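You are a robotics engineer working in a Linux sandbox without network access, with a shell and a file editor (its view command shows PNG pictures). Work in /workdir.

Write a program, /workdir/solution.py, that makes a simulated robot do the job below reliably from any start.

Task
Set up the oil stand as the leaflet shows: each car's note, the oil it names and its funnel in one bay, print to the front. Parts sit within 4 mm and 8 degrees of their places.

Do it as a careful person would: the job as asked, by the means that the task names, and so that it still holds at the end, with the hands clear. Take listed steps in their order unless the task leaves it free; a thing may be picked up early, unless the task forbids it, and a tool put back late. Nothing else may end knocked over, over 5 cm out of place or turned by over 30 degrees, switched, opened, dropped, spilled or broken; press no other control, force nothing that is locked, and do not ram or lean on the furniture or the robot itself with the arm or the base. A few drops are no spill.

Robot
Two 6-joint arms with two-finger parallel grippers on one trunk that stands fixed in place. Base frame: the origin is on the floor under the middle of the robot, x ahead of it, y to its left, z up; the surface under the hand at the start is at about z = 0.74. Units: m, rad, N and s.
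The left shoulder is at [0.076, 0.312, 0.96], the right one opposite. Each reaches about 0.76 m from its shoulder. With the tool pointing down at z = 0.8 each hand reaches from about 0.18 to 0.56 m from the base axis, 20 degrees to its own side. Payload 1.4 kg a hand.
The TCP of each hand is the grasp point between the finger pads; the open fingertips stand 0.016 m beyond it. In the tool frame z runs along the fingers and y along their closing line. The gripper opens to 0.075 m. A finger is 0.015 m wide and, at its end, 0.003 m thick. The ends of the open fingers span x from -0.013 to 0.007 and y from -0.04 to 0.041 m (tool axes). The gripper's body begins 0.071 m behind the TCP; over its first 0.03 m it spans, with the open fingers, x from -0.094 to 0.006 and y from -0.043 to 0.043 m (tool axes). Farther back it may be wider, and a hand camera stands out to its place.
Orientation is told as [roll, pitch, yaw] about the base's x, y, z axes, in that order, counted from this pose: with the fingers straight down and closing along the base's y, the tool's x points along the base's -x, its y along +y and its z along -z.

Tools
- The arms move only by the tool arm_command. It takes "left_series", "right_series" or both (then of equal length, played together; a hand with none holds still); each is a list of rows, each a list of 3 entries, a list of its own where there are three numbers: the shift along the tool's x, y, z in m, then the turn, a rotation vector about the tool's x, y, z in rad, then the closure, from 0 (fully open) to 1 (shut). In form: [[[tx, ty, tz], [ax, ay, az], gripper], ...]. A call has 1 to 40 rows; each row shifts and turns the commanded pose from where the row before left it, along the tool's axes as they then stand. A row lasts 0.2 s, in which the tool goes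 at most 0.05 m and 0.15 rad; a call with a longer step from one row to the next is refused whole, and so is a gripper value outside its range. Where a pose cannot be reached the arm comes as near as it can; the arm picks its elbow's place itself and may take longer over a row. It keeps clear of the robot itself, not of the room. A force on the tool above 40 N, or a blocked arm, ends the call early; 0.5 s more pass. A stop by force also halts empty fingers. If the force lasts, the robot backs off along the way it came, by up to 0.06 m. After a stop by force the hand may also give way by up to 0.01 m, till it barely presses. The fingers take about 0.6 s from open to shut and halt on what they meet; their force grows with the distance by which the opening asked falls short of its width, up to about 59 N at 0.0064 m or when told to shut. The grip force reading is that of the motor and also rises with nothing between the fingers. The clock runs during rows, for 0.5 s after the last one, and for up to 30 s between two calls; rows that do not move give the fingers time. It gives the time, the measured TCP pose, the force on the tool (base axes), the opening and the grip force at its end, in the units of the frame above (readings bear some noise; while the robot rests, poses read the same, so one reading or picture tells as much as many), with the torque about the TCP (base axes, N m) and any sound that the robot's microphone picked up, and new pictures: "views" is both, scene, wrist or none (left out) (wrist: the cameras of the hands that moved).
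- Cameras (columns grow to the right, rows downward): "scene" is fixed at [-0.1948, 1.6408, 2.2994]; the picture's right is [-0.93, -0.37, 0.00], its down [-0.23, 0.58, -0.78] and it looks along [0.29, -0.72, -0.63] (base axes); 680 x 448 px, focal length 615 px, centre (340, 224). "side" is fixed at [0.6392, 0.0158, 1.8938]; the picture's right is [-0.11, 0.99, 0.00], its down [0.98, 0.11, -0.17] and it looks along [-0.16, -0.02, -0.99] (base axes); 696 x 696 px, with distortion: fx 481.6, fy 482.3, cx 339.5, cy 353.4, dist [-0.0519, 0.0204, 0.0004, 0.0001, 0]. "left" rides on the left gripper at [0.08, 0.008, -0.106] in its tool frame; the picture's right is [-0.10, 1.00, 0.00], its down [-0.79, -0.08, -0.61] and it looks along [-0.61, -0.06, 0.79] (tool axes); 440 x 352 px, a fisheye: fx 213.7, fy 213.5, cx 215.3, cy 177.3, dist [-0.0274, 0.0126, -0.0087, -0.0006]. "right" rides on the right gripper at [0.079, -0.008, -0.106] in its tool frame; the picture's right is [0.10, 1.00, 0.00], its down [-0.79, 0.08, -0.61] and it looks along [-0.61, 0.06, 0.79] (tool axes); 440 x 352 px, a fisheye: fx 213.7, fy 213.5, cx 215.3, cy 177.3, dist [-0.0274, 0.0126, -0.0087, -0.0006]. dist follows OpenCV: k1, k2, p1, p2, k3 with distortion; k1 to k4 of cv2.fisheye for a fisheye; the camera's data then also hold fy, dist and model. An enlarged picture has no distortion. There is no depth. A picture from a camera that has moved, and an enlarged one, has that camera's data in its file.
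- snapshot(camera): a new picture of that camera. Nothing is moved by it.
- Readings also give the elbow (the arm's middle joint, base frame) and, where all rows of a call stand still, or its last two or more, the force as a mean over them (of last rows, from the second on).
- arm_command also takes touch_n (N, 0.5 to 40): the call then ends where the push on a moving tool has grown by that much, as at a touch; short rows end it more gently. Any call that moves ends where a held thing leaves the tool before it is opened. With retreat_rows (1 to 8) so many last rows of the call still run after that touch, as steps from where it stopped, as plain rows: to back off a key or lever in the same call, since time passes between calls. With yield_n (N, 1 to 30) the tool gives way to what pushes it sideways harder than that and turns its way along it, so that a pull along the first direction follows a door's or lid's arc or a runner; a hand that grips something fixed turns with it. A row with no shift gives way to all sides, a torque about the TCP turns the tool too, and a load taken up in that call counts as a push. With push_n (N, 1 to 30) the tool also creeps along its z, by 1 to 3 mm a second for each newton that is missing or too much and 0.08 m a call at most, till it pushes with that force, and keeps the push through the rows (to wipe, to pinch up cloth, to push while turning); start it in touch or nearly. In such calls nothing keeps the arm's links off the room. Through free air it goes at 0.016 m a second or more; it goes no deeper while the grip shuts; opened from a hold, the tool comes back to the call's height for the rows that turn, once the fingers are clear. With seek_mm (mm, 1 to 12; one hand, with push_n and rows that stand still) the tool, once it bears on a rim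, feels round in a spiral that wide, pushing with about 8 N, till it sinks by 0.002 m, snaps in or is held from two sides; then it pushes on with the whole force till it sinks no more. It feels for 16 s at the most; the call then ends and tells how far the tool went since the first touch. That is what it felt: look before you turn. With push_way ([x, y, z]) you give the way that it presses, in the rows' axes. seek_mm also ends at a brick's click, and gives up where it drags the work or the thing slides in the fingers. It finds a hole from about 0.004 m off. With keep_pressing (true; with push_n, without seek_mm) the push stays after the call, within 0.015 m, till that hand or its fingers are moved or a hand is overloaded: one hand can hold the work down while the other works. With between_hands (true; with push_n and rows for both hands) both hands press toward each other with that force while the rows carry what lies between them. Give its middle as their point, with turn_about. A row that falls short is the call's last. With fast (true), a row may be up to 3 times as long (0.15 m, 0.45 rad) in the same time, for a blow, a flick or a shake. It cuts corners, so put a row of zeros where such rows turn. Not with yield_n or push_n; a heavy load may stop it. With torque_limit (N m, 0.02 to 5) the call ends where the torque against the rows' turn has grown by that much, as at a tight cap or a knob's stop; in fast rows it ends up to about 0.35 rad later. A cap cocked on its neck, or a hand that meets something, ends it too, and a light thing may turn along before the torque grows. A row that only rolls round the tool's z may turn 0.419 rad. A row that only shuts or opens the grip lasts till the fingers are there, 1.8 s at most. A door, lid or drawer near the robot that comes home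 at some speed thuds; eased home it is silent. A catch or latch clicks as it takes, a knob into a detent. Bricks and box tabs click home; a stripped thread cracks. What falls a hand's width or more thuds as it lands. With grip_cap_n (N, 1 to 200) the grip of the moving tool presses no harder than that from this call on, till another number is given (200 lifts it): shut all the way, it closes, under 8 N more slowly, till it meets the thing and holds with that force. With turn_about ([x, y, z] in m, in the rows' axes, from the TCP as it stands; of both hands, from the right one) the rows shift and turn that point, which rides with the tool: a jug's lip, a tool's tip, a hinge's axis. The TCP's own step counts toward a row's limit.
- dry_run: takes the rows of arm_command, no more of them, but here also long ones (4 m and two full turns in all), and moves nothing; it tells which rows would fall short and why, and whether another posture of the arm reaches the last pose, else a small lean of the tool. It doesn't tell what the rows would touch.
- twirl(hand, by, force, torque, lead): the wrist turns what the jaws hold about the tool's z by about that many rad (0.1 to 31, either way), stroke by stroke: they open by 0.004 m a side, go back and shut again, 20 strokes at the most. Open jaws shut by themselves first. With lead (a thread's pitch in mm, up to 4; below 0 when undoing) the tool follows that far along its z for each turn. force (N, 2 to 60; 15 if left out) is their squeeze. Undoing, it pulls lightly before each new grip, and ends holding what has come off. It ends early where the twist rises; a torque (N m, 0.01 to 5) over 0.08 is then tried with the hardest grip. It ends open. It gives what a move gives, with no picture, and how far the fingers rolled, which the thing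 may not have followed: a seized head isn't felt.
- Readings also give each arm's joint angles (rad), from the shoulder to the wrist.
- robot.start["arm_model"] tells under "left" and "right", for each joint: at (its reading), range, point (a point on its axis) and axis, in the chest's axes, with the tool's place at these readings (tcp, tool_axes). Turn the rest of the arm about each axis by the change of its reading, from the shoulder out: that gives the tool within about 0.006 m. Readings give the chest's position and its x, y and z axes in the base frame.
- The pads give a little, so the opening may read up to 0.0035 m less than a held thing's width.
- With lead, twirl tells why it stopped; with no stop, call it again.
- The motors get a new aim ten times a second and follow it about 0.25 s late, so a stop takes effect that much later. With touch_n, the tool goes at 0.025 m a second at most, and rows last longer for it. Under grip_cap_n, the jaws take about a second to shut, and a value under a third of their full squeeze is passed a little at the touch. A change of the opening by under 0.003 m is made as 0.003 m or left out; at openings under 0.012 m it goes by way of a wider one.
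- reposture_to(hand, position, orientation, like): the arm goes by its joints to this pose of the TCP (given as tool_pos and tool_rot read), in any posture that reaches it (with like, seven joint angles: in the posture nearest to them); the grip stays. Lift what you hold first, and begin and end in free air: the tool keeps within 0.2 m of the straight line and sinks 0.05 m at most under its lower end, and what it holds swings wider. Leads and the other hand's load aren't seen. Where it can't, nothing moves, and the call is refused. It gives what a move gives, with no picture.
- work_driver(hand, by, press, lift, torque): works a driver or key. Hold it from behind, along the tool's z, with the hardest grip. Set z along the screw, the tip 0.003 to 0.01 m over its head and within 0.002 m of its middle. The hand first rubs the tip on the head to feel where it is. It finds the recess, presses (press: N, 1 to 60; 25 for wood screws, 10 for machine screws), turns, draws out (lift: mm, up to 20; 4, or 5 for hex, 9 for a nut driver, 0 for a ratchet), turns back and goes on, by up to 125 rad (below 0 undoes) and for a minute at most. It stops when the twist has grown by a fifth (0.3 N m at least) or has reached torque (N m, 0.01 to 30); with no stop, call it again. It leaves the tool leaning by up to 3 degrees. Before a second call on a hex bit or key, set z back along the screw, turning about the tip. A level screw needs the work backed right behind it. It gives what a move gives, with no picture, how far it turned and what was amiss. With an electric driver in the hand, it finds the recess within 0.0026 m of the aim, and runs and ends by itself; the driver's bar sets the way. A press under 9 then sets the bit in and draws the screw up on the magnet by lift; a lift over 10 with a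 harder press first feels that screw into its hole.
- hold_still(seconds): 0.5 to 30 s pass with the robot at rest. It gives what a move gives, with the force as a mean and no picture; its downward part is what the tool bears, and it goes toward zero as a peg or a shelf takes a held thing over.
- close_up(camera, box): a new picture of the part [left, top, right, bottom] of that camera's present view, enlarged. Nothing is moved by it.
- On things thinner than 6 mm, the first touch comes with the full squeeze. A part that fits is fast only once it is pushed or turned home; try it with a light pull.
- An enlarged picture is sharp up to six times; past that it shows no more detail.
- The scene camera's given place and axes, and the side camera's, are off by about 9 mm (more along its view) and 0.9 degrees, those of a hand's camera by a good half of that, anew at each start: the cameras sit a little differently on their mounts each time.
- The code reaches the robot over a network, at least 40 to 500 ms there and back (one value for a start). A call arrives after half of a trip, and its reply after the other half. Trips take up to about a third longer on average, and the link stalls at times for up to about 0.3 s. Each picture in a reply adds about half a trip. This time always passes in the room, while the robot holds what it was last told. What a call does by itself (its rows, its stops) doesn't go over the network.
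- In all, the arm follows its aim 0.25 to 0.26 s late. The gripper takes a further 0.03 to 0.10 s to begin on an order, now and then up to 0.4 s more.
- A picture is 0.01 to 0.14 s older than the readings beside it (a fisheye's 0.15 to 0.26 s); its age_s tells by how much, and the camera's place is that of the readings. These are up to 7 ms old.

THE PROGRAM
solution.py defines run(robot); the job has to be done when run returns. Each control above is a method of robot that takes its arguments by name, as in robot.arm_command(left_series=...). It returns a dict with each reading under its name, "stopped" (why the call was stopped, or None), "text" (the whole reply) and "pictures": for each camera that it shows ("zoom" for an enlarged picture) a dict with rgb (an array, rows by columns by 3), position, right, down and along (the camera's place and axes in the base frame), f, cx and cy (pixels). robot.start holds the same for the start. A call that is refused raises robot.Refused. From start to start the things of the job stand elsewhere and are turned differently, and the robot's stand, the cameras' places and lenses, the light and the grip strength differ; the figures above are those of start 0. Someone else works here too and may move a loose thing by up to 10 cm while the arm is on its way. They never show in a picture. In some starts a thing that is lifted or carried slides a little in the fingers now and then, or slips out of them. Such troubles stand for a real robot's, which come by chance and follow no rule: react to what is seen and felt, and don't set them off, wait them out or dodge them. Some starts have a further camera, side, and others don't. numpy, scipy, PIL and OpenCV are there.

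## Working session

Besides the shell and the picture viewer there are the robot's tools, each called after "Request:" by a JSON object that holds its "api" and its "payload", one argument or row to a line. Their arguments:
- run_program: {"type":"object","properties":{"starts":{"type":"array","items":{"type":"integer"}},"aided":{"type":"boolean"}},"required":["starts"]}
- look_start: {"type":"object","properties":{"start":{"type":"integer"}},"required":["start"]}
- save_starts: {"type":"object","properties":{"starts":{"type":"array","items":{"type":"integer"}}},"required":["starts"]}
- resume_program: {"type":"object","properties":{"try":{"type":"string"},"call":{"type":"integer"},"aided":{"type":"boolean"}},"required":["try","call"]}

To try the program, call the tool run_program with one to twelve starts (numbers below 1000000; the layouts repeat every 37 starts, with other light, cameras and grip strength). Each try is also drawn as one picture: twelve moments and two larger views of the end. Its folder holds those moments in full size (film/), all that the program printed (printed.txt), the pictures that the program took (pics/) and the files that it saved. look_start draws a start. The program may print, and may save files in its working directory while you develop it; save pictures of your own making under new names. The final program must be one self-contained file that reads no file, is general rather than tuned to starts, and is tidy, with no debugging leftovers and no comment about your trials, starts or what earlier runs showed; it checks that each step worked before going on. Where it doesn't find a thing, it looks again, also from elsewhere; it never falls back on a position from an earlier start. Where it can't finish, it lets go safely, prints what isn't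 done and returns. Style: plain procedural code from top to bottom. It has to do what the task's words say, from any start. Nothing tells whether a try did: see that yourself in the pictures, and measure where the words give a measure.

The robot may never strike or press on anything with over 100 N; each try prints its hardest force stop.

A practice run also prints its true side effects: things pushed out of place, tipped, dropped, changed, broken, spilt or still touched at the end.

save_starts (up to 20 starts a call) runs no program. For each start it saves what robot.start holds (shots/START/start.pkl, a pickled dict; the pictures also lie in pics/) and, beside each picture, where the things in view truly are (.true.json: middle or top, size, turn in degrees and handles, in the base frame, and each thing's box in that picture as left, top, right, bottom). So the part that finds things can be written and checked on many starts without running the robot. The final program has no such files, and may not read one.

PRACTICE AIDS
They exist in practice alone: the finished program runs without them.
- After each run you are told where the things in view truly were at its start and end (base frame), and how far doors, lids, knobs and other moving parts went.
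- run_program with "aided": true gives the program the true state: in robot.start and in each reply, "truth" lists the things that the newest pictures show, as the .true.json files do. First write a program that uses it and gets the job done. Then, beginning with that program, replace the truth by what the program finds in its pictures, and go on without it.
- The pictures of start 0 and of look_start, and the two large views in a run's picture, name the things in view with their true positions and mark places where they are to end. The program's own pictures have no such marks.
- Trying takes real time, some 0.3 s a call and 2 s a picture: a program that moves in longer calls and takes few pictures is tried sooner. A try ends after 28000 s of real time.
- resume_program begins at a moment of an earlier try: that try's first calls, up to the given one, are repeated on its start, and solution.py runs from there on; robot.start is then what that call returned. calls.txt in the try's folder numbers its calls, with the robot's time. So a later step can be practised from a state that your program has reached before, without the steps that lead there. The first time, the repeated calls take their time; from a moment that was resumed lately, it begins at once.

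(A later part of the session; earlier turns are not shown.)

```bash
cd /workdir && cat p_vision.py && cat t19.py
```

```text
# ---------------------------------------------------------------- pictures

TONE_TABLE = np.array([(ramps * 4)[:4] for ramps in RAMPS.values()], np.float32)


def to_pixels(pic, v):
    """Pixels of points given in a hand camera's frame."""
    r = np.maximum(np.hypot(v[..., 0], v[..., 1]), 1e-9)
    angle = np.arctan2(r, v[..., 2])
    a, k = np.minimum(angle, 1.3) ** 2, pic.dist
    scale = angle * (1 + a * (k[0] + a * (k[1] + a * (k[2] + a * k[3])))) / r
    return np.stack([v[..., i] * scale * pic.focal[i] + pic.centre[i] for i in (0, 1)], -1)


def project(pic, points):
    return to_pixels(pic, (points - pic.T[:3, 3]) @ pic.T[:3, :3])


def sample(image, uv):
    flat = uv.reshape(-1, uv.shape[-2], 2).astype(np.float32)
    parts = [cv2.remap(image, flat[i:i + 30000], None, cv2.INTER_LINEAR) for i in range(0, len(flat), 30000)]
    return np.concatenate(parts).reshape(uv.shape[:-1] + image.shape[2:]).astype(np.float32)


def tone_of(pic, colours, tones):
    """How much each colour is of the tone beside it."""
    r, g, b = np.moveaxis(np.log(colours / pic.bench + 0.05), -1, 0)
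    return np.minimum.reduce([(r - g) * ramp[..., 0] + (b - g) * ramp[..., 1] + g * ramp[..., 2] + ramp[..., 3]
                              for ramp in np.moveaxis(TONE_TABLE[tones.astype(int)], -2, 0)])


def new_picture(raw):
    """A picture with its lens. Its `free` pixels are those that show the room."""
    rgb = cv2.GaussianBlur(np.asarray(raw["rgb"], np.uint8), (0, 0), 0.7)
    pic = SimpleNamespace(rgb=rgb, dist=[float(k) for k in raw["dist"]], focal=(raw["f"], raw["fy"]),
                          centre=(raw["cx"] - 0.5, raw["cy"] - 0.5), free=np.zeros(rgb.shape[:2], np.uint8))
    v, u = np.indices(pic.free.shape)
    pic.free[2:-2, 2:-2] = (np.hypot(u - raw["cx"], v - raw["cy"]) < 1.04 * raw["f"])[2:-2, 2:-2]
    return pic


def blot(pic, hulls, brush=7):
    """The picture without what these hulls of points cover."""
    cover = np.zeros_like(pic.free)
    for points in hulls:
        cv2.fillConvexPoly(cover, cv2.convexHull(np.round(project(pic, points)).astype(np.int32)), 1)
    return SimpleNamespace(**{**vars(pic), "free": pic.free * (1 - cv2.dilate(cover, np.ones((brush, brush), np.uint8)))})


def blocked(points, eye, bodies, grow=0.0):
    """Which points lie, seen from the eye, behind one of the bodies (pairs of pose and solids)."""
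    hidden = np.zeros(len(points), bool)
    for T, solids in bodies:
        p, e = apply(inv(T), points), apply(inv(T), eye.reshape(-1, 3))
        ray = unit(e - p) + 1e-12
        start = (p + 0.002 * ray)[:, None] - solids[:, :3]
        half = solids[:, 3:6] + grow
        a, b = (-half - start) / ray[:, None], (half - start) / ray[:, None]
        enter, leave = np.minimum(a, b).max(-1), np.maximum(a, b).min(-1)
        hidden |= ((leave > np.maximum(enter, 0)) & (enter < np.linalg.norm(e - p, axis=1)[:, None])).any(1)
    return hidden


def likeness(pics, tints, poses, others=(), least_share=1.0):
    """For each pose, how well the marks agree with the pictures: up to 1, about 0 for no such thing.

    Marks that no picture shows count as undecided, as far as fewer than the least share of them are shown.
    The other bodies hide in all poses what they hide in the first."""
    scores, weights = [], tints[:, 4]
    for some in np.array_split(poses, 1 + len(poses) * len(tints) // 100000):
        points, (total, seen) = apply(some, tints[:, :3]).astype(np.float32), np.zeros((2, len(some), len(tints)))
        for pic in pics:
            uv = project(pic, points)
            free = sample(pic.free, uv) * ~blocked(points[0], pic.T[:3, 3], others)
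            total = total + free * (np.clip(tone_of(pic, sample(pic.rgb, uv), tints[:, 3]), 0, 1) - 0.5)
            seen = seen + free
        needed = np.maximum(seen, np.clip(len(pics), 1, 2))
        scores.append((total / needed) @ weights / np.maximum((seen / needed) @ np.abs(weights) / np.abs(weights).sum(), least_share))
    return np.concatenate(scores)


def evidence(pics, points, tones, others):
    """How much each point looks like each tone, from -0.5 to 0.5. Glare spoils some views, so the best two count more."""
    votes, seen = [], 0
    for pic in pics:
        uv = project(pic, points)
        free = sample(pic.free, uv) > 0
        free[free] = ~blocked(points[free], pic.T[:3, 3], others)
        votes.append(free * (np.clip(tone_of(pic, sample(pic.rgb, uv), tones[:, None, None]), 0, 1) - 0.5))
        seen = seen + free
    return (sum(votes) / np.maximum(seen, 2) + np.sort(votes, axis=0)[-2:].mean(0)) / 2


def home_in(pics, tints, T, spread, about=None, count=300, others=()):
    """The pose near T, within about `spread` in the frame `about`, where the marks agree best."""
    about = T if about is None else about
    own, mean, root = inv(about) @ T, np.zeros(6), np.eye(6)
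    for _ in range(7):
        x = np.vstack([mean, mean + RANDOM.normal(size=(count, 6)) @ root])
        score = likeness(pics, tints, about @ step(x * spread) @ own, others) - 0.01 * (x ** 2).sum(1)
        best = x[np.argsort(-score)[:24]]
        mean, root = best.mean(0), np.linalg.cholesky(1.3 * np.cov(best.T) + 1e-4 * np.eye(6)).T
    return about @ step(mean * spread) @ own


def seen_edges(pic, form, T, others):
    """The edges of a shape that a picture should show: points, pixels, outward normals, tones."""
    eye = pic.T[:3, 3]
    E = form["edges"]
    view = unit(apply(inv(T), eye[None]) - E[:, :3])
    front, back = (E[:, 9:12] * view).sum(1), (E[:, 12:15] * view).sum(1)
    E = moved(E[(front > 0.2 * (back == 0)) & (back <= 0)], T)
    plane = np.cross(E[:, 3:6], unit(eye - E[:, :3]))
    uv = project(pic, E[:, :3])
    keep = np.linalg.norm(plane, axis=1) > 0.45
    if keep.any():
        keep &= sample(pic.free, uv[None])[0] > 0
    keep[keep] = ~blocked(E[keep, :3], eye, others, 0.0015)
    if form.get("hides_itself"):
        keep[keep] = ~blocked(E[keep, :3], eye, [(T, form["solids"])], -0.0005)
    E, plane, uv = E[keep], plane[keep], uv[keep]
    normal = unit(project(pic, E[:, :3] + 1e-4 * E[:, 3:6]) - uv)[:, ::-1] * (1, -1)
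    outward = plane * np.sign((plane * E[:, 6:9]).sum(1))[:, None]
    normal *= np.sign(((project(pic, E[:, :3] + 1e-4 * outward) - uv) * normal).sum(1))[:, None]
    return E[:, :3], uv, normal, E[:, 15]


def find_edges(pic, uv, normal, tones, reach):
    """Along each normal: how far off the likeliest edge of the right colour is, and how clear it is."""
    t = np.arange(-reach - 2.0, reach + 2.1, 0.5 if reach < 6 else 1.0)
    gap = int(round(1 / (t[1] - t[0])))
    line = uv[:, None] + t[:, None] * normal[:, None]
    side = (normal[:, ::-1] * (1, -1))[:, None]
    colour = sum(sample(pic.rgb, line + s * side) for s in (-1, 0, 1)) / 3
    tone = tone_of(pic, colour, tones[:, None])
    middle = slice(2 * gap, -2 * gap)
    slope = np.linalg.norm(colour[:, 3 * gap:-gap] - colour[:, gap:-3 * gap], axis=-1)
    clear = np.clip(tone[:, :-4 * gap] - tone[:, 4 * gap:], 0, 1) * np.clip((slope - 3) / 12, 0, 1)
    clear *= sample(pic.free, line[:, middle])
    clear[:, 1:-1] *= (slope[:, 1:-1] >= slope[:, 2:]) & (slope[:, 1:-1] >= slope[:, :-2])
    t = t[middle]
    k = 1 + (clear * np.exp(-(t / reach) ** 2))[:, 1:-1].argmax(1)
    rows = np.arange(len(k))
    a, b, c = slope[rows, k - 1], slope[rows, k], slope[rows, k + 1]
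    return t[k] + np.clip(0.5 * (a - c) / np.minimum(a - 2 * b + c, -1e-6), -1, 1) / gap, clear[rows, k]


def fit(pics, form, T, spread, about=None, others=(), reaches=(6, 4, 3, 2, 2)):
    """Lay a shape's edges on those in the pictures. It may move by about `spread` in the frame `about`.

    Gives the pose, the share of its edges that were met, their number, and the information matrix."""
    about = T if about is None else about
    own, x = inv(about) @ T, np.zeros(6)
    for reach in reaches:
        frame, found = about @ step(x * spread), []
        for pic in pics:
            points, uv, normal, tones = seen_edges(pic, form, frame @ own, others)
            if len(points):
                offset, clear = find_edges(pic, uv, normal, tones, reach)
                found.append((pic, apply(inv(frame), points), uv + offset[:, None] * normal, normal, clear))
        if sum(len(f[1]) for f in found) < 8:
            return SimpleNamespace(T=T, met=0.0, count=0, info=np.zeros((6, 6)))
        clear = np.concatenate([f[4] for f in found])
        for width in (1.0, 0.7, 0.5):
            trials = about @ step((x + np.vstack([np.zeros(6), 1e-3 * np.eye(6)])) * spread)
            miss = np.hstack([((project(pic, apply(trials, points)) - goal) * normal).sum(-1)
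                              for pic, points, goal, normal, _ in found])
            J = (miss[1:] - miss[0]).T * 1e3
            weight = clear / (1 + (miss[0] / (width * max(reach - 0.7, 1))) ** 2) ** 2
            weight *= min(1, 80 / max(weight.sum(), 1)) / (0.3 * reach) ** 2
            H = J.T @ (J * weight[:, None])
            x -= np.linalg.solve(H + np.eye(6), J.T @ (weight * miss[0]) + x)
    met = np.minimum(2 * clear, 1) * np.exp(-(miss[0] / 1.2) ** 2)
    return SimpleNamespace(T=about @ step(x * spread) @ own, met=met.mean(), count=len(met), info=H / np.outer(spread, spread))
old=note_shape
def variants(tone):
    top=np.linspace(-30,30,9)
    yield 'now',note_shape(tone)['marks']
for d in ('030_start41','030_start42','030_start48','027_start1','027_start10','026_start3','026_start9'):
    try: pics=pickle.load(open(f'runs/{d}/survey_pics.pkl','rb'))
    except Exception: continue
    if not pics: continue
    job=state(d,min(pickle.load(open(f'runs/{d}/states.pkl','rb'))))
    for nm in ('orange note','blue note','green note'):
        t=job.things[nm]; M=t.form['marks']; oth=scenery(job,t)[1:]
        P=apply(t.T,M[:,:3]); V=[];S=[]
        for p in pics:
            uv=project(p,P)[None]; fr=sample(p.free,uv)[0]*~blocked(P,p.T[:3,3],oth); V.append(np.clip(tone_of(p,sample(p.rgb,uv)[0],M[:,3]),0,1)); S.append(fr)
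        V,S=np.array(V),np.array(S)
        groups=[M[:,2].round(3)==.046,(M[:,4]>0)&(M[:,2]<.005),(M[:,4]>0)&(M[:,2].round(3)==.009),(M[:,4]<0)&(M[:,2]<0),(M[:,4]<0)&(M[:,2]>.05),(M[:,4]<0)&(np.abs(M[:,1])>.04)]
        print(d,nm,'like %.2f'%likeness(pics,M,t.T[None],oth,.5)[0],' '.join('%.2f(%.1f)'%((V*S)[:,g].sum()/max(S[:,g].sum(),1),S[:,g].sum()/g.sum()) for g in groups),'per pic',np.array([likeness([p],M,t.T[None],oth,.5)[0] for p in pics]).round(1))
```

```bash
cd /workdir && cat p_calib.py p_find.py
```

```text
# ---------------------------------------------------------------- where the hands truly are
# The joint readings are off by some degrees. Every picture of the stand tells where the hand truly
# was, and a model of the arm (place of its base, joint offsets, slack at the tool) is fitted to that.

AHEAD = vec(0.48, 0.0, 0.74)
MODEL_SPREAD = vec(0.08, 0.1, 0.01, 0.005, 0.005, 0.05, 0.02, 0.02, 0.02, 0.055, 0.045, 0.035,
                   0.0007, 0.0007, 0.0007, 0.005, 0.005, 0.005)
MODEL_SLACK = vec(0.0007, 0.0007, 0.0007, 0.003, 0.003, 0.003)
STAND, BENCH_SPOTS = stand_shape(), dots(np.arange(-0.26, 0.17, 0.01), np.arange(-0.3, 0.3, 0.01), [0])


def new_arm(start, hand):
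    raw = start["pictures"][hand]
    U, _, V = np.linalg.svd(np.c_[raw["right"], raw["down"], raw["along"]])
    aim = read_pose(start, hand)
    return SimpleNamespace(hand=hand, aim=aim, q=read_joints(start, hand), closure=0.0, width=start[hand + "_gripper_width"],
                           mount=inv(aim) @ pose(U @ V, raw["position"]), mounts=[], model=np.zeros(18), sightings=[],
                           bias=np.eye(4), sag=np.zeros(6), held=None)


def base_of(model):
    return step(model[..., :6]) @ shift(-AHEAD)


def modelled(hand, model, q):
    return base_of(model) @ forward(hand, q + model[..., 6:12]) @ step(model[..., 12:])


def tool_at(arm, q):
    """The tool's true pose at these joint readings."""
    return arm.bias @ modelled(arm.hand, arm.model, q)


def joints_for(arm, T):
    """The readings at which the tool is truly at T, and how far they stay within the joints' ranges."""
    q, room = inverse(arm.hand, inv(arm.bias @ base_of(arm.model)) @ T @ inv(step(arm.model[12:])))
    q = q - arm.model[6:12]
    return q, np.minimum(room, np.minimum(q - LOW, HIGH - q).min(-1))


def refit_model(arm):
    q, seen, root = (np.array(column) for column in zip(*arm.sightings))
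    x = arm.model / MODEL_SPREAD
    for width in (30, 10, 5, 4):
        models = (x + np.vstack([np.zeros(18), 1e-3 * np.eye(18)])) * MODEL_SPREAD
        miss = (root @ unstep(inv(seen) @ modelled(arm.hand, models[:, None], q))[..., None])[..., 0]
        miss = (miss / np.sqrt(1 + (miss[0] ** 2).sum(1) / width ** 2)[:, None]).reshape(19, -1)
        J = (miss[1:] - miss[0]).T * 1e3
        x -= np.linalg.solve(J.T @ J + np.eye(18), J.T @ miss[0] + x)
    arm.model = x * MODEL_SPREAD


def place_picture(arm, pic, tool):
    """Give a picture the tool's pose, and read the bench's colour from it."""
    pic.tool, pic.T = tool, tool @ arm.mount
    uv = project(pic, BENCH_SPOTS[(np.abs(BENCH_SPOTS[:, :2]) > (0.09, 0.14)).any(1)])[None]
    colours = sample(pic.rgb, uv)[sample(pic.free, uv) > 0]
    if len(colours) > 30:
        arm.bench = np.maximum(np.median(colours, 0), 10)
    pic.bench = arm.bench


def fit_mount(arm, pic):
    """Correct the camera's place on the hand by the outlines of the fingers."""
    form, spread = finger_shape(arm.width), vec(0.006, 0.006, 0.006, 0.008, 0.008, 0.008)
    T = pic.tool
    if not arm.mounts:
        T = home_in([pic], form["marks"], T, spread * vec(1, 1, 1, 0, 0, 0), pic.T, 600)
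    found = fit([pic], form, T, spread, T @ inv(pic.tool) @ pic.T, reaches=(5, 4, 3, 2, 2, 2))
    if found.met > 0.6:
        arm.mounts.append(inv(found.T) @ pic.T)
        mount = arm.mount @ step(unstep(inv(arm.mount) @ np.array(arm.mounts)).mean(0))
        arm.sightings = [(q, seen @ arm.mount @ inv(mount), root) for q, seen, root in arm.sightings]
        arm.mount = mount


def sight_stand(arm, pic, others):
    """Find the stand in a picture, and let the arm's model learn from it."""
    def trial(T, spread, reaches):
        found = fit([pic], STAND, T, spread, pic.tool, others, reaches)
        return found if found.count > 40 else SimpleNamespace(met=0.0)
    near, far = vec(0.004, 0.004, 0.004, 0.02, 0.02, 0.02), vec(0.012, 0.012, 0.012, 0.06, 0.06, 0.06)
    wide = vec(0.06, 0.08, 0.01, 0.04, 0.04, 0.1) / (1 + min(len(arm.sightings), 4))
    found = trial(np.eye(4), near, (6, 4, 3, 2, 2))
    for _ in range(2 if arm.sightings else 5):
        if found.met < 0.58 and (found.met < 0.45 or len(arm.sightings) < 4):
            T = home_in([pic], STAND["marks"], np.eye(4), wide, count=1000)
            found = max(found, trial(T, far, (8, 6, 5, 4, 3, 3, 2, 2)), key=lambda f: f.met)
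    pic.met = found.met
    if found.met > 0.42:
        pic.seen = inv(found.T) @ pic.T
        pic.info = np.linalg.inv(np.linalg.inv(found.info + 1e-3 * np.eye(6)) + np.diag(MODEL_SLACK ** 2))
        arm.sightings.append((pic.q, pic.seen @ inv(arm.mount), np.linalg.cholesky(pic.info).T))
        refit_model(arm)


def best_tool(arm, pic):
    """Where the tool was for a picture, by the arm's model and the stand in that picture together."""
    tool = modelled(arm.hand, arm.model, pic.q)
    if pic.seen is None:
        return tool
    return tool @ step(MODEL_SLACK ** 2 * (pic.info @ unstep(inv(tool) @ pic.seen @ inv(arm.mount))))


# ---------------------------------------------------------------- finding things

UPRIGHT = ("tray", "rail", "bottle")
SURE, CLEAR = 0.35, 0.45
LYING_FUNNEL = shift(vec(0, 0.1, 0.0044)) @ turn(X, np.pi / 2 - 0.165) @ turn(Z, np.pi)
RACK_SLOTS = shift(dots((-42, 0, 42), [0], [4]) * MM)
ABOUT_FACE = turn(Z, (0, np.pi))

# The ways in which a thing can rest on the bench, the usual one first.
RESTS = {
    "funnel": LYING_FUNNEL @ turn(Z, np.radians(range(0, 360, 15))),
    "bottle": np.concatenate([[np.eye(4)], shift(0.021 * Z) @ turn(Y, np.pi / 2) @ ABOUT_FACE,
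                              shift(0.029 * Z) @ turn(X, np.pi / 2) @ ABOUT_FACE]),
    "note": shift(vec(-24, 0, 1) * MM) @ turn(Y, np.pi / 2) @ ABOUT_FACE,
}


def new_things():
    """The parts in the leaflet's order with their places, and then the other loose things."""
    def thing(name, form, place=None, bay=None):
        kind, goal = name.split()[-1], None if place is None else shift(vec(*place) * MM)
        return SimpleNamespace(name=name, kind=kind, bay=bay, form=form, goal=goal, rests=RESTS.get(kind, np.eye(4)[None]),
                               T=None, in_hand=None, fallen=False, setbacks=[])
    things = [thing("drip tray", tray_shape(), (RAIL_X, 0, PLATE)), thing("funnel rail", rail_shape(), (RAIL_X, 0, POST_TOP))]
    things += [thing(f"{c} funnel", funnel_shape(c), (RAIL_X, y, 33), c) for c, y in BAY.items()]
    things += [thing(f"{body} bottle", bottle_shape(body, c), (POCKET_X, y, PLATE), c)
               for body, (c, y) in zip(("grey", "blue", "green"), BAY.items())]
    things += [thing(f"{c} note", note_shape(c.replace("orange", "vivid")), (SLOT_X, y, PLATE), c) for c, y in BAY.items()]
    things += [thing("note rack", rack_shape()), thing("red bottle", bottle_shape("red", "red"), bay="orange")]
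    return {t.name: t for t in things}


def on_bench(points, margin=0.0):
    x, y = points[..., 0], points[..., 1]
    inside = np.minimum.reduce([x + 0.285, 0.325 - y, (0.46 + x - y) * 0.707, y + 0.42, 0.4 - x])
    return (inside > margin) & ((x < 0.2 - margin) | (np.abs(y + 0.01) > 0.21 + margin))


def bench_grid(pitch, height=0.0):
    points = dots(np.arange(-0.28, 0.33, pitch), np.arange(-0.42, 0.33, pitch), [height])
    return points[on_bench(points)]


def middle_of(thing, T):
    return apply(T, thing.form["skin"].mean(0)[None])[..., 0, :]


def lowest(thing, T):
    return apply(T, thing.form["skin"])[:, 2].min()


def fitted(job, thing, pics, T, spread, about):
    """A thing's fit near T with its match, which tells how well edges and colours agree."""
    others = scenery(job, thing)
    if thing.fallen:
        pics = sorted(pics, key=lambda pic: -likeness([pic], thing.form["marks"], T[None], others[1:])[0])[:3]
    found = fit(pics, thing.form, T, spread, about, others)
    colours = likeness(pics, thing.form["marks"], found.T[None], others[1:], 0.5)[0]
    found.match = found.met * min(found.count / 30, 1) * np.clip(colours / 0.6, 0, 1)
    return found


def refine(job, thing, pics, T, slide=0.004, swing=0.06):
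    """Fit a thing that rests on something level."""
    return fitted(job, thing, pics, T, vec(slide, slide, 1e-4, 1e-3, 1e-3, swing), shift(middle_of(thing, T)))


def search(job, thing, pics):
    """The best fit of a thing that rests on the bench in its usual way."""
    tints, rest, spots, fits = thing.form["marks"], thing.rests[0], bench_grid(0.008), []
    spots = spots[gaps(scenery(job, thing)[1:], np.insert(spots + 0.005 * Z, 3, 0, axis=1)) > 0]
    core = tints[np.argsort(np.linalg.norm(apply(rest, tints[:, :3])[:, :2], axis=1) + (tints[:, 4] < 0))[:8]]
    near = spots[np.argsort(-likeness(pics, core, shift(spots) @ rest))[:220]]
    poses = (shift(near)[:, None] @ turn(Z, np.arange(0, 2 * np.pi, np.pi / 15)) @ rest).reshape(-1, 4, 4)
    score = likeness(pics, tints[::len(tints) // 40 + 1], poses)
    for _ in range(3):
        T = poses[score.argmax()]
        score[np.linalg.norm(middle_of(thing, poses) - middle_of(thing, T), axis=1) < 0.03] = -1
        T = home_in(pics, tints, T, vec(0.007, 0.007, 0, 0, 0, 0.2), shift(middle_of(thing, T)), 120)
        fits.append(refine(job, thing, pics, T, 0.006, 0.3))
        if fits[-1].match > 0.45:
            break
    best = max(fits, key=lambda found: found.match)
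    if thing.kind == "bottle":
        best = max((refine(job, thing, pics, best.T @ turn(Z, k * np.pi / 3), 0.004, 0.4) for k in range(6)),
                   key=lambda found: found.met + 0.03 * np.clip(print_votes(job, thing, pics, found.T), -2, 2))
    return best


def likely_poses(job, thing, pics):
    """Poses of any slant near the thing's last place, the best first, that rest on something and agree with the colours seen."""
    tints, hull = thing.form["marks"], thing.form["skin"][ConvexHull(thing.form["skin"]).vertices[::2]]
    pitch, size, count, bodies = 0.005, vec(72, 72, 40).astype(int), 20000, scenery(job, thing)
    corner = middle_of(thing, thing.T) * (1, 1, 0) - pitch * size * (0.5, 0.5, 0) + 0.001 * Z
    spots = corner + pitch * dots(*map(range, size))
    alike = [apply(t.T, t.form["skin"]) for t in job.things.values() if t.bay and t.bay == thing.bay and t is not thing and t.T is not None]
    tones, layer = np.unique(tints[:, 3], return_inverse=True)
    votes = evidence([blot(pic, alike) for pic in pics], spots.reshape(-1, size[2], 3), tones, bodies[1:])
    filled = gaps(bodies, np.insert(spots, 3, 0, axis=1)).reshape(size) < 0
    ledges = ~filled & np.insert(filled[..., :-1], 0, True, axis=2)
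    volume = np.concatenate([votes.reshape(-1, *size), [0.5 * np.exp(-(distance_transform_edt(~ledges) / 3) ** 2)]])
    volume = np.pad(volume, ((0, 0), (1, 1), (1, 1), (1, 1)))

    def lookup(layers, points):
        return volume[(layers, *np.moveaxis(np.clip(np.rint((points - corner) / pitch + 1).astype(int), 0, size + 1), -1, 0))]

    mark = RANDOM.choice(np.flatnonzero(tints[:, 4] > 0), count)
    picks = np.array([RANDOM.choice(len(spots), count, p=odds / odds.sum()) for odds in np.exp(12 * votes).reshape(len(tones), -1)])
    rests = np.where(RANDOM.random((count, 1, 1)) < 0.3, np.eye(4), thing.rests[RANDOM.integers(len(thing.rests), size=count)])
    slants = spin(RANDOM.normal(size=(count, 3)) * RANDOM.uniform(0, 0.5, (count, 1))) @ pose(rests[:, :3, :3])
    poses = shift(spots[picks[layer[mark], range(count)]]) @ turn(Z, RANDOM.uniform(0, 2 * np.pi, count)) @ slants @ shift(-tints[mark, :3])
    middle = shift(hull.mean(0))
    scale = np.repeat((1, 2 / np.linalg.norm(hull - hull.mean(0), axis=1).max()), 3)
    for width, tries, keep in ((0, 1, 400), (8, 30, 200), (6, 30, 120), (5, 30, 80), (4, 30, 80), (3, 30, 80), (2, 30, 80)):
        noise = RANDOM.normal(size=(len(poses), tries, 6)) * np.linspace(0, width * MM, tries)[:, None] * scale
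        trials = poses[:, None] @ middle @ step(noise) @ inv(middle)
        trials[..., 2, 3] = np.maximum(trials[..., 2, 3], -(trials[..., 2, :3] @ hull.T).min(-1))
        score = lookup(layer, apply(trials, tints[:, :3])) @ tints[:, 4] + lookup(-1, apply(trials, hull)).max(-1)
        best = np.argsort(-score.max(1))[:keep]
        poses = trials[best, score[best].argmax(1)]
    return poses


def can_rest(job, thing, T):
    """Whether a thing at T has something close under it, and is for the most part not inside of anything."""
    below, here, above = gaps(scenery(job, thing), skin_balls(thing, shift(vec(-0.005, 0, 0.012)[:, None] * Z) @ T))
    return ((below < 0) & (above > 0)).any() and (here < -0.002).mean() < 0.35


def search_fallen(job, thing, pics):
    """The best fit of a thing that has come to rest anyhow, near its last place."""
    poses, fits, skin = likely_poses(job, thing, pics), [], thing.form["skin"][::5]
    while len(poses) and len(fits) < 12:
        T = poses[0]
        poses = poses[np.linalg.norm(apply(poses - T, skin), axis=-1).max(1) > 0.012]
        for U in T @ turn(Z, np.arange(4 if thing.kind == "bottle" and len(fits) < 8 else 1) * np.pi / 2):
            for _ in range(2):
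                found = fitted(job, thing, pics, U, vec(0.005, 0.005, 0.005, 0.2, 0.2, 0.2), shift(middle_of(thing, U)))
                U = found.T
            found.match *= 1 if can_rest(job, thing, U) else 0.3
            fits.append(found)
    return max(fits, key=lambda found: found.match * found.count ** 0.3)


def shown_tone(job, thing, pic, points, tone):
    """The tone at those of a thing's points that show in a picture."""
    uv = project(pic, points)[None]
    shown = (sample(pic.free, uv)[0] > 0) & ~blocked(points, pic.T[:3, 3], scenery(job, thing), 0.003)
    return tone_of(pic, sample(pic.rgb, uv)[0, shown], np.array(tone))


def print_votes(job, thing, pics, T):
    """Evidence that a thing's print is where the pose T has it (above zero) or on its other side."""
    patch, votes = thing.form["print"], 0.0
    for pic in pics:
        for sign, face in ((1, T), (-1, T @ turn(Z, np.pi))):
            facing = -unit(pic.T[:3, 3] - apply(face, patch).mean(0)) @ face[:3, 0]
            bare = shown_tone(job, thing, pic, apply(face, patch), thing.form["marks"][0, 3])
            if facing > 0.25 and len(bare) > 12:
                votes += sign * facing * len(bare) / len(patch) * np.clip(1 - 2.5 * np.median(bare), -1, 1)
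    return votes


def survey(job):
    """Pictures of the whole bench, taken by both hands."""
    pics, points = [], bench_grid(0.05, 0.03)
    for arm in job.arms.values():
        rise(job, arm)
    for arm in job.arms.values():
        park(job, other_arm(job, arm))
        pics.append(find_stand(job, arm))
        for _ in range(5):
            pics += look_at(job, arm, points[points[:, 1] * SIDE[arm.hand] > -0.12], pics)
    for pic in pics:
        place_picture(job.arms[pic.hand], pic, best_tool(job.arms[pic.hand], pic))
    return pics


def turned_to_tab(funnel, pics, T):
    """A funnel's pose, turned about its axis to where its colour shows beyond its rim; and how clearly it does."""
    cones = [apply(T, np.vstack([hoop(*section, 4) for section in pair]) * MM) for pair in zip(FUNNEL, FUNNEL[1:])]
    poses = T @ turn(Z, np.radians(np.arange(0, 360, 1.5)))
    points, weights, score = apply(poses, TAB), np.where(np.abs(TAB[:, 0]) < 0.006, 1 / 15, -1 / 20), 0
    for pic in pics:
        uv, view = project(pic, points), pic.T[:3, 3] - points.mean((0, 1))
        tone = np.clip(tone_of(pic, sample(pic.rgb, uv), funnel.form["marks"][0, 3]), 0, 1)
        size = min(0.2 * abs(view @ T[:3, 2]) / (view @ view), 1)
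        score += size * (tone * sample(blot(pic, cones, 1).free, uv)) @ weights
    score = sum(np.roll(score, k) for k in range(-3, 4)) / 7 * (points[:, :, 2].min(1) > 0)
    return poses[score.argmax()], score.max()


def in_stand(thing, T):
    return np.all(np.abs(middle_of(thing, T)[:2]) < (0.085, 0.135))


def first_good(thing, fits):
    """The best of some fits, which are tried until one is good. The first has the benefit of the doubt."""
    best, merit = None, -1
    for found in fits:
        score = found.met ** 2 * found.match * (1.5 if best is None else 1)
        if score > merit:
            best, merit = found, score
        if best.met > 0.75 and best.match > SURE or thing.kind == "note" and best.met > 0.5 and best.count > 30 and best.match > 0:
            break
    return best


def measure(job, thing, pics, T):
    """Fit a thing that is at rest near T."""
    about, spread, others = shift(middle_of(thing, T)), vec(0.004, 0.004, 1e-4, 1e-3, 1e-3, 0.06), scenery(job, thing)[1:]
    if thing.fallen or in_stand(thing, T):
        spread = vec(0.003, 0.003, 0.003, 0.04, 0.04, 0.06)
    guesses = (home_in(pics, thing.form["marks"], T, k * spread, about, others=others) if k else T for k in (0, 1, 4))
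    return first_good(thing, (fitted(job, thing, pics, guess, spread, about) for guess in guesses))


def fits_in_hand(job, thing, pics, tool, hold):
    """Fits of a held thing: first as it sat in the fingers, then as if it had slid down or turned in them."""
    def pinched(found):
        pads = carried(tool, dots([0], [0], np.linspace(-0.02, FINGER_TIP, 13), [0.004]))
        found.match *= gaps([(found.T, thing.form["solids"])], pads).min() < 0
        return found

    if hold.by_tips:
        tips, spread = tool @ shift(FINGER_TIP * Z), vec(0.002, 0.0004, 0.002, 0.02, 0.08, 0.02)
        poses = tips @ turn(Y, np.linspace(-0.3, 0.3, 5)) @ inv(tips) @ thing.T
        yield max((pinched(fitted(job, thing, pics, T, spread, tips)) for T in poses),
                  key=lambda found: found.match - 0.15 * apart(found.T, thing.T)[1])
        return
    yield fitted(job, thing, pics, thing.T, vec(0.0015, 0.0004, 0.0015, 0.015, 0.04, 0.015), tool)
    spread, others = vec(0.004, 0.0006, 0.004, 0.02, 0.07, 0.02), scenery(job, thing)[1:]
    loose = spread * vec(1, 1, 1, 3.5, 1, 3.5) if thing.kind in ("bottle", "funnel") else spread
    for drop, widening in ((0, 0), (0.004, 1), (0.008, 3), (0.012, 1), (0.02, 1))[:3 if thing.kind == "note" else 5]:
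        about, T = shift(-drop * Z) @ [tool, thing.T]
        T = home_in(pics, thing.form["marks"], T, widening * spread, about, others=others) if widening else T
        yield pinched(fitted(job, thing, pics, fitted(job, thing, pics, T, loose, about).T, loose, about))


def seats_for(job, thing):
    """The places that are made for a thing."""
    slots = job.things["note rack"].T @ RACK_SLOTS if thing.kind == "note" else []
    return [] if thing.goal is None else [thing.goal, *slots]


def seat_fits(job, thing, pics):
    return [refine(job, thing, pics, T, 0.002, 0.02) for T in seats_for(job, thing)]


def righted(job, note, pics, T):
    """Of the four poses in which a note fills the room that it has at T, the one whose print is seen best.

    Where that does not tell, it is the one that is turned the least from the last."""
    middle = shift(0.024 * Z)
    poses = T @ middle @ spin(np.pi * np.eye(4)[:, :3]) @ inv(middle)
    fits = [fitted(job, note, pics, U, vec(0.002, 0.003, 0.003, 0.02, 0.02, 0.02), U @ middle) for U in poses]
    return max(fits, key=lambda found: (found.met - 0.3) * found.count - 8 * apart(found.T, note.T)[1]).T


def facing(job, thing, pics, T):
    """A pose like T in which the thing's tab or print is on the side where it shows; and how clearly it does.

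    Of the two like poses of a thing that has neither, it is the one nearer to its pose in the stand."""
    if thing.kind == "funnel":
        return turned_to_tab(thing, pics, T)
    if thing.kind == "note" and thing.fallen:
        T = righted(job, thing, pics, T)
        return T, abs(print_votes(job, thing, pics, T)) + 0.15
    if "print" in thing.form:
        votes = print_votes(job, thing, pics, T)
        return (T @ turn(Z, np.pi), -votes) if votes < -0.2 else (T, votes)
    return T @ turn(Z, np.pi * (T[0, 0] < 0)), 1.0


def has_stayed(thing, T):
    return thing.T is not None and np.linalg.norm(middle_of(thing, T) - middle_of(thing, thing.T)) < 0.004


def best_fit(job, thing, pics, anyhow):
    """A thing's fit where it was, or else at a usual rest or, if that is asked for, lying anyhow."""
    fits = [] if thing.T is None else [measure(job, thing, pics, thing.T)]
    if fits and fits[0].match > SURE and (has_stayed(thing, fits[0].T) or not anyhow):
        return fits[0]
    fits += seat_fits(job, thing, pics) + ([] if thing.kind == "note" else [search(job, thing, pics)])
    best = max(fits, key=lambda found: found.match * (1.3 if has_stayed(thing, found.T) else 1))
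    if anyhow and thing.T is not None and len(pics) > 1:
        found = search_fallen(job, thing, pics)
        if found.match > best.match * (1.5 if has_stayed(thing, best.T) else 1.05):
            best, thing.fallen = found, thing.fallen or found.match > SURE
    return best


def find(job, thing, pics):
    """Find a thing in these pictures and, as long as that is not sure, in new ones from other sides."""
    pics = list(pics)
    for looks in range(9):
        found = best_fit(job, thing, pics, thing.fallen or looks > 2)
        note("find", thing, found)
        job.searching, toward = found.match < SURE - 0.01 * looks, 0 * Z
        if found.match > SURE / 2:
            points, stayed = apply(found.T, thing.form["skin"][::5]), has_stayed(thing, found.T)
            views = (0 if stayed else 1) + (1 if thing.fallen else 0) - 0.15 * looks
            sure = not job.searching and sum(in_view(pic, pic.T, points).mean() for pic in pics) >= views
            T, clear = facing(job, thing, pics, found.T)
            if thing.kind == "funnel":
                points, toward = apply(found.T, hoop(*disc(142, 38)) * MM), found.T[:3, 2]
            if sure and (clear > CLEAR - 0.05 * looks or stayed and thing.kind in UPRIGHT):
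                T = measure(job, thing, pics, T).T if thing.kind == "funnel" or thing.fallen else T
                thing.T = T if thing.kind == "funnel" else shift(-min(lowest(thing, T), 0) * Z) @ T
                return
        else:
            points = bench_grid(0.04, 0.03)
            if thing.T is not None and looks < 6:
                points = points[np.argsort(np.linalg.norm(points - middle_of(thing, thing.T), axis=1))[:16 + 6 * looks]]
        side = points[:, 1].mean() - job.trunk[1, 3] + (0.1 if looks % 2 else -0.1)
        pics += look_at(job, job.arms["left" if side > 0 else "right"], points, pics, thing, toward)
    raise Setback(f"the {thing.name} is not to be found")


def find_all(job):
    pics, things = insist(survey, job), job.things
    loose = [t for kind in ("bottle", "funnel", "rack", "rail", "tray") for t in things.values() if t.kind == kind]
    for thing in loose:
        found = search(job, thing, pics)
        thing.T = facing(job, thing, pics, found.T)[0] if found.match > SURE / 2 else None
    for thing in loose:
        if thing.T is not None or thing.name != "red bottle":
            find(job, thing, pics)
    for thing in things.values():
        if thing.kind == "note":
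            found = max(seat_fits(job, thing, pics), key=lambda f: f.match)
            thing.T = facing(job, thing, pics, found.T)[0]
            if found.match < SURE / 3:
                find(job, thing, pics)
    job.pics = pics
```

```bash
cd /workdir && cat p_plan.py p_move.py
```

```text
# ---------------------------------------------------------------- room and routes

FAR = 0.03
JOINT_WEIGHTS = vec(1, 1, 0.8, 0.5, 0.4, 0.3)
SURROUNDINGS = neighbours() + [(np.eye(4), STAND["solids"])]
CROSSBEAM = np.array([solid(25, 0, 798, 862, 141, 420), solid(-50, 0, 862, 1800, 45, 45, 45)])
UNSEEN = np.eye(4), np.array([solid(0, 0, 0, 150, 300, 450)])
LINK_BALLS = {2: vec(*[(0, 0, z, 52) for z in range(0, 220, 40)]) * MM,
              3: vec((0, -18, 0, 42), (0, 18, 0, 42), (0, 0, -35, 36)) * MM,
              4: vec(*[(x, 0, 0, 38) for x in (-42, -14, 14, 42)]) * MM}


def gaps(bodies, balls):
    """How far each ball (middle, radius) is from the nearest body, up to FAR."""
    flat = balls.reshape(-1, 4)
    gap = np.full(len(flat), FAR)
    for T, solids in bodies:
        p, reach = apply(inv(T), flat[:, :3]), flat[:, 3] + FAR
        near = np.arange(len(flat))
        for i in (2, 0, 1):
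            low, high = (solids[:, i] - solids[:, 3 + i]).min(), (solids[:, i] + solids[:, 3 + i]).max()
            near = near[np.abs(p[near, i] - (low + high) / 2) < (high - low) / 2 + reach[near]]
        dx, dy, dz = np.moveaxis(np.abs(p[near, None] - solids[:, :3]) - solids[:, 3:6] + solids[:, 6:] * (1, 1, 0), -1, 0)
        across = corner_gap(dx, dy) - solids[:, 6]
        gap[near] = np.minimum(gap[near], corner_gap(across, dz).min(1) - flat[near, 3])
    return gap.reshape(balls.shape[:-1])


def corner_gap(a, b):
    return np.hypot(np.maximum(a, 0), np.maximum(b, 0)) + np.minimum(np.maximum(a, b), 0)


def carried(T, balls):
    points = apply(T, balls[:, :3])
    return np.concatenate([points, np.broadcast_to(balls[:, 3:], points.shape[:-1] + (1,))], -1)


def skin_balls(thing, T=np.eye(4)):
    return np.insert(apply(T, thing.form["skin"]), 3, 0.0, axis=-1)


def arm_balls(arm, q, own):
    """The balls of the arm's links, the forearm's first, and then those given in the tool's frame."""
    frames = arm.bias @ base_of(arm.model) @ np.array(joint_frames(arm.hand, q + arm.model[6:12]))
    return np.concatenate([carried(frames[k], balls) for k, balls in LINK_BALLS.items()]
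                          + [carried(frames[6] @ step(arm.model[12:]), own)], -2)


def own_balls(arm):
    balls = hand_balls(arm.width)
    return np.vstack([balls, skin_balls(arm.held, arm.held.in_hand)]) if arm.held else balls


def room(arm, q, bodies, own):
    """The arm's clearances in each posture: from each of the bodies, and of the hand from its own forearm."""
    balls = arm_balls(arm, q, own)
    fore, hand = balls[..., None, :len(LINK_BALLS[2]), :], balls[..., np.flatnonzero(np.hypot(own[:, 0], own[:, 1]) > 0.055) - len(own), None, :]
    to_self = np.linalg.norm(fore[..., :3] - hand[..., :3], axis=-1) - fore[..., 3] - hand[..., 3] + 0.02
    return np.stack([gaps([body], balls).min(-1) for body in bodies] + [to_self.min((-1, -2), initial=FAR)], -1)


def bodies_of(job, *left_out):
    names = [t.name for t in left_out if t]
    return [(t.T, t.form["solids"]) for t in job.things.values() if t.T is not None and t.name not in names]


def trunk_pose(job):
    """The robot's base frame. The fingertips' readings tell it best."""
    offsets = [seen[:3, 3] - forward(arm.hand, q)[:3, 3] for arm in job.arms.values() for q, seen, _ in arm.sightings[:8]]
    return shift(np.mean(offsets, 0) if offsets else -AHEAD)


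def scenery(job, *left_out):
    return SURROUNDINGS + [(job.trunk, CROSSBEAM)] + bodies_of(job, *left_out)


def other_arm(job, arm):
    return next(other for other in job.arms.values() if other is not arm)


def arm_body(arm, margin=0.0, sinking=0.0):
    """An arm as a body, with a margin all round and room to sink."""
    balls = arm_balls(arm, arm.q, hand_balls(arm.width))
    balls = balls[balls[:, 3] > 0.016] + (0, 0, 0, margin)
    return np.eye(4), balls[:, (0, 1, 2, 3, 3, 3, 3)] + sinking / 2 * vec(0, 0, -1, 0, 0, 1, 0)


def obstacles(job, arm):
    other = other_arm(job, arm)
    return scenery(job, arm.held) + [arm_body(other, 0.03, 0.11 if other.held else 0)] + ([UNSEEN] if job.searching else [])


def between(a, b, grain=0.025):
    return np.linspace(a, b, 2 + int(np.abs(b - a).max() / grain))


def route(job, arm, goal):
    """Postures up to the goal, to each of which the arm can go straight by its joints, or None.

    The shortest chain through random postures is checked; a spot that is not free makes all ways near it dearer."""
    bodies, own = obstacles(job, arm), own_balls(arm)
    ends = np.array([arm.q, goal])
    end_tools, end_room = tool_at(arm, ends), room(arm, ends, bodies, own)
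    up = arm.held.in_hand[:3, 2] if arm.held and arm.held.kind in UPRIGHT else None

    def free(q):
        tools = tool_at(arm, q)
        far, angle = apart(tools[:, None, None], end_tools[:, None])
        needed = np.minimum(end_room + 0.3 * far, 0) + 0.7 * np.maximum(end_room, 0) - 0.001 + 0.06 * far + 0.006 * angle
        ok = (room(arm, q, bodies, own) > np.minimum(needed.min(1), 0.02)).all(1)
        return ok if up is None else ok & (tools[:, 2, :3] @ up > min(0.85, (end_tools[:, 2, :3] @ up).min() - 0.1))

    if free(between(*ends)).all():
        return [goal]
    for count, scatter in ((400, 1.0), (1500, 1.3), (2500, 1.8)):
        away = [shift(d * way) @ T for T in end_tools for d in (0.02, 0.04, 0.07, 0.11)
                for way in (Z, -T[:3, 2], unit(Z - T[:3, 2]), unit(Z - 2 * X))]
        line = tool_at(arm, ends[0] + np.clip(RANDOM.uniform(-0.3, 1.3, (count, 1)), 0, 1) * (ends[1] - ends[0]))
        noise = RANDOM.normal(size=(count, 6)) * vec(0.07, 0.07, 0.06, 0.25, 0.25, 0.35) * RANDOM.uniform(0.2, scatter, (count, 1))
        tools = pose(spin(noise[:, 3:])[:, :3, :3] @ line[:, :3, :3], line[:, :3, 3] + noise[:, :3] + (-0.02, 0, 0.08))
        q, slack = joints_for(arm, np.concatenate([away, tools]))
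        nodes = np.vstack([ends, q[slack > 0.05][free(q[slack > 0.05])][:400]])
        length = np.linalg.norm((nodes[:, None] - nodes) * JOINT_WEIGHTS, axis=-1)
        cost, checked = length + 0.12, np.zeros(length.shape, bool)
        for _ in range(count // 8):
            before = dijkstra(cost, indices=1, return_predecessors=True)[1]
            if before[0] < 0:
                break
            chain = [0]
            while chain[-1] != 1:
                chain.append(before[chain[-1]])
            for i, j in zip(chain, chain[1:]):
                q = between(nodes[i], nodes[j])
                bad = [] if checked[i, j] else q[~free(q)]
                checked[i, j] = checked[j, i] = True
                if len(bad):
                    far = np.linalg.norm((nodes - bad[len(bad) // 2]) * JOINT_WEIGHTS, axis=1)
                    cost += 0.15 * np.exp((length - far - far[:, None]) / 0.03) * ~checked
                    cost[i, j] = cost[j, i] = 0
                    break
            else:
                return list(nodes[chain[1:]])
    return None


def in_view(pic, cameras, points):
    """For cameras like the picture's at these poses: how well each point would show, from 0 to 1."""
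    v = apply(inv(cameras), points)
    inner = cv2.erode(pic.free, np.ones((15, 15), np.uint8), borderValue=0)
    return sample(inner, to_pixels(pic, v)) * np.minimum(0.2 / np.linalg.norm(v, axis=-1), 1)


def hidden_from(eyes, points, bodies):
    """For each eye, which of the points the bodies hide from it."""
    return blocked(np.tile(points, (len(eyes), 1)), np.repeat(eyes, len(points), 0), bodies).reshape(len(eyes), len(points))


def viewpoints(job, arm, points, screens, earlier, toward):
    """Postures, the best first, that show the points and the stand, and from other sides than earlier pictures.

    The points may be wanted from the side that they look toward."""
    eyes = points[RANDOM.integers(len(points), size=8000)] + RANDOM.normal(size=(8000, 3)) * (0.13, 0.13, 0)
    eyes[:, 2] = RANDOM.uniform(0.15, 0.42, 8000)
    facing = spin(RANDOM.normal(size=(8000, 3)) * (0.5, 0.5, 0)) @ turn(Z, RANDOM.uniform(-np.pi, np.pi, 8000))
    q, slack = joints_for(arm, shift(eyes) @ facing @ pose(DOWN) @ shift(-arm.mount[:3, 3]))
    q = q[slack > 0.12]
    cameras = tool_at(arm, q) @ arm.mount
    ways = unit(cameras[:, None, :3, 3] - points)
    worth = in_view(arm.pic, cameras, points) * np.clip(2 * ways[..., 2], 0, 1) * np.exp(2 * ways @ toward)
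    for pic in earlier:
        alike = np.exp(3 * ((ways * unit(pic.T[:3, 3] - points)).sum(-1) - 1))
        worth *= 1 - (0.3 + 0.7 * alike) * in_view(pic, pic.T, points)
    score = worth.mean(1) * (0.15 + (in_view(arm.pic, cameras, STAND["marks"][::4, :3]) > 0).mean(1) ** 2)
    for seen in arm.sightings[-8:]:
        score *= 1 - 0.5 * np.exp(-((q - seen[0]) ** 2).sum(1) / 0.7)
    score *= np.exp(-0.06 * np.abs(q - arm.q).sum(1))
    best = np.argsort(-score)[:600]
    best = best[room(arm, q[best], obstacles(job, arm), own_balls(arm)).min(1) > 0.025][:80]
    shown = (worth[best] * ~hidden_from(cameras[best, :3, 3], points, screens)).sum(1) / (worth[best].sum(1) + 1e-9)
    return q[best[np.argsort(-score[best] * shown ** 2)]]


# ---------------------------------------------------------------- moving and looking

PLAY, STIFFNESS = np.radians((0.2, 0.3, 0.2, 0.12, 0.22, 0.2)), vec(80, 80, 80, 10, 10, 10)
WEIGHT = {"tray": 1.6, "rail": 1.3, "funnel": 0.2, "bottle": 2.6, "note": 0.1}


class Setback(Exception):
    """A step did not work."""


def insist(action, *arguments):
    """Do something, and after a setback once or twice more."""
    for _ in range(2):
        try:
            return action(*arguments)
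        except Setback as setback:
            print(setback)
    return action(*arguments)


def aimed_joints(arm):
    return inverse(arm.hand, arm.aim)[0]


def timed(arm, q, pace):
    """Tool poses, one for each row, along a close chain of postures, starting and ending gently."""
    T = forward(arm.hand, q)
    far, angle = apart(T[:-1], T[1:])
    length = np.r_[0, np.cumsum(np.maximum.reduce([far / 0.045, angle / 0.14, np.abs(np.diff(q, axis=0)).max(1) / 0.16]))]
    t = np.linspace(0, 1, int(1.5 * length[-1] / pace) + 3)[1:]
    return forward(arm.hand, np.array([np.interp(t * t * (3 - 2 * t) * length[-1], length, joint) for joint in q.T]).T)


def send(job, arm, poses, **options):
    """Command the tool through these poses, as the robot reckons them. It takes rows to four decimals."""
    for i in range(0, len(poses), 40):
        aim, rows = arm.aim, []
        for T in poses[i:i + 40]:
            d = unstep(inv(aim) @ T).round(4)
            aim = aim @ step(d)
            rows.append([d[:3].tolist(), d[3:].tolist(), arm.closure])
        try:
            reply = job.robot.arm_command(**{arm.hand + "_series": rows}, **options)
        except job.robot.Refused as refusal:
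            raise Setback(f"the {arm.hand} arm refused a move: {refusal}") from refusal
        arm.aim, arm.q, arm.width = aim, read_joints(reply, arm.hand), reply[arm.hand + "_gripper_width"]
        if arm.held:
            arm.held.T = tool_at(arm, arm.q) @ arm.held.in_hand
        if reply["stopped"] or "out of reach" in reply["text"]:
            arm.aim = read_pose(reply, arm.hand)
            raise Setback(f"the {arm.hand} arm ended early: {reply['stopped'] or 'out of reach'}")
    return reply


def give(arm, q):
    """How far the joints give under the held thing's weight."""
    if not arm.held:
        return 0.0
    frames = joint_frames(arm.hand, q + arm.model[6:12])
    middle = middle_of(arm.held, frames[6] @ arm.held.in_hand)
    levers = [np.cross(F[:, :3, axis], middle - F[:, :3, 3])[:, 2] for F, axis in zip(frames, (2, 1, 1, 1, 0, 2))]
    return -WEIGHT[arm.held.kind] * np.array(levers).T / STIFFNESS


def follow(job, arm, chains, pace, touching=False):
    """Go along close chains of postures. Each joint is led by its load, its friction's play and the sag seen so far."""
    aim, poses = aimed_joints(arm), []
    for chain in chains:
        lead = arm.sag - give(arm, chain) + PLAY * np.clip(np.gradient(chain, axis=0) * len(chain) / 0.002, -1, 1)
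        aims = np.vstack([aim, np.clip(chain + lead, LOW, HIGH)[1:]])
        poses.append(timed(arm, aims, pace))
        aim = aims[-1]
    send(job, arm, np.concatenate(poses))
    if not touching:
        arm.sag = np.clip(arm.sag + 0.7 * (chain[-1] - arm.q + aim - (chain + lead)[-1]), -0.06, 0.06)


def swing(job, arm, postures):
    """Go straight by the joints from one posture to the next."""
    follow(job, arm, [between(a, b) for a, b in zip([arm.q, *postures], postures)], 0.6 if arm.held else 1.0)
    arm.bias = np.eye(4)


def travel(job, arm, goal):
    """Go to a posture by a free route."""
    postures = route(job, arm, goal)
    if postures is None:
        raise Setback(f"no free way for the {arm.hand} arm")
    swing(job, arm, postures)


def parked_joints(arm):
    return vec(0.95 * SIDE[arm.hand], -0.2, 1.75, 1.4, 0, 0)


def is_parked(arm):
    return np.abs(arm.q - parked_joints(arm)).max() < 0.05


def park(job, arm):
    if not is_parked(arm):
        travel(job, arm, parked_joints(arm))


def nearest_joints(arm, T):
    """Readings for tool poses. Where a joint is at its end, the foot of the held thing is still kept in its place."""
    foot, aim = arm.held.in_hand if arm.held else np.eye(4), T
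    for _ in range(4):
        q = np.clip(joints_for(arm, aim)[0], LOW + 0.015, HIGH - 0.015)
        aim = shift((T @ foot - tool_at(arm, q) @ foot)[..., :3, 3]) @ aim
    return q


def glide(job, arm, *stops, pace=0.35, touching=False):
    """Go in straight lines through true poses of the tool."""
    chains, t = [], np.linspace(0, 1, 12)[:, None]
    for here, stop in zip([tool_at(arm, arm.q), *stops], stops):
        turning = (here @ spin(t * rotvec(inv(here) @ stop)))[:, :3, :3]
        chains.append(nearest_joints(arm, pose(turning, here[:3, 3] * (1 - t) + stop[:3, 3] * t)))
    follow(job, arm, chains, pace, touching)


def settle(job, arm, tool, way, points, tolerance):
    """Bring the tool to rest at a true pose, as judged at some points that belong to it.

    Each try comes in along the same way, so that the joints' friction acts alike in all of them."""
    goal = nearest_joints(arm, tool)
    back = nearest_joints(arm, shift(-0.008 * way) @ tool) - goal
    back += PLAY * np.sign(back)
    for _ in range(4):
        follow(job, arm, [between(arm.q, goal + back), between(goal + back, goal)], 0.35)
        miss = apply(tool_at(arm, arm.q) @ inv(tool_at(arm, goal)), points) - points
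        if np.linalg.norm(miss * (1, 1, 0.5), axis=1).max() < tolerance:
            break


def look(job, arm):
    """Take a picture with the hand's camera, and learn from it where the hand truly is."""
    pic = new_picture(send(job, arm, [arm.aim], views="wrist")["pictures"][arm.hand])
    pic.hand, pic.q, pic.seen = arm.hand, arm.q, None
    place_picture(arm, pic, modelled(arm.hand, arm.model, arm.q))
    if len(arm.mounts) < 4 and not arm.held:
        fit_mount(arm, pic)
        place_picture(arm, pic, pic.tool)
    arm.pic = pic = blot(pic, [apply(pic.tool, points) for points in hand_hulls(arm.width)])
    sight_stand(arm, pic, bodies_of(job))
    job.trunk = trunk_pose(job)
    place_picture(arm, pic, best_tool(arm, pic))
    arm.bias = pic.tool @ inv(modelled(arm.hand, arm.model, arm.q))
    if arm.held:
        arm.held.T = pic.tool @ arm.held.in_hand
    return pic


def look_at(job, arm, points, earlier, thing=None, toward=0 * Z):
    """Take a picture of the points, which may lie on a thing, from a new side. Gives a list of it, or an empty one."""
    other = other_arm(job, arm)
    try:
        if not other.held:
            park(job, other)
        for q in viewpoints(job, arm, points, scenery(job, thing) + [arm_body(other)], earlier, toward)[:5]:
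            postures = route(job, arm, q)
            if postures:
                swing(job, arm, postures)
                return [look(job, arm)]
    except Setback as setback:
        print(setback)
    return []


def rise(job, arm):
    """From wherever the hand starts, go up clear of the bench and out to its side."""
    above, slack = inverse(arm.hand, shift(max(1.0 - arm.aim[2, 3], 0) * Z) @ arm.aim)
    swing(job, arm, [above if slack > 0 else arm.q - vec(0, 0.45, 0, 0, 0, 0), parked_joints(arm)])


def find_stand(job, arm):
    """Look ahead, and then to either side, until the hand's camera has seen the stand and the fingers."""
    side = SIDE[arm.hand]
    for x, y, lean in ((0.33, 0.1, 0.15), (0.3, 0.2, 0.3), (0.36, 0.0, 0.2), (0.27, 0.08, 0.0)):
        view = shift(vec(x, y * side, 1.02)) @ turn(Z, -0.3 * side) @ turn(Y, -lean - 0.15) @ pose(DOWN)
        swing(job, arm, [inverse(arm.hand, view)[0]])
        pic = look(job, arm)
        if arm.sightings and arm.mounts:
            return pic
    raise Setback(f"the {arm.hand} hand does not find the stand")
```

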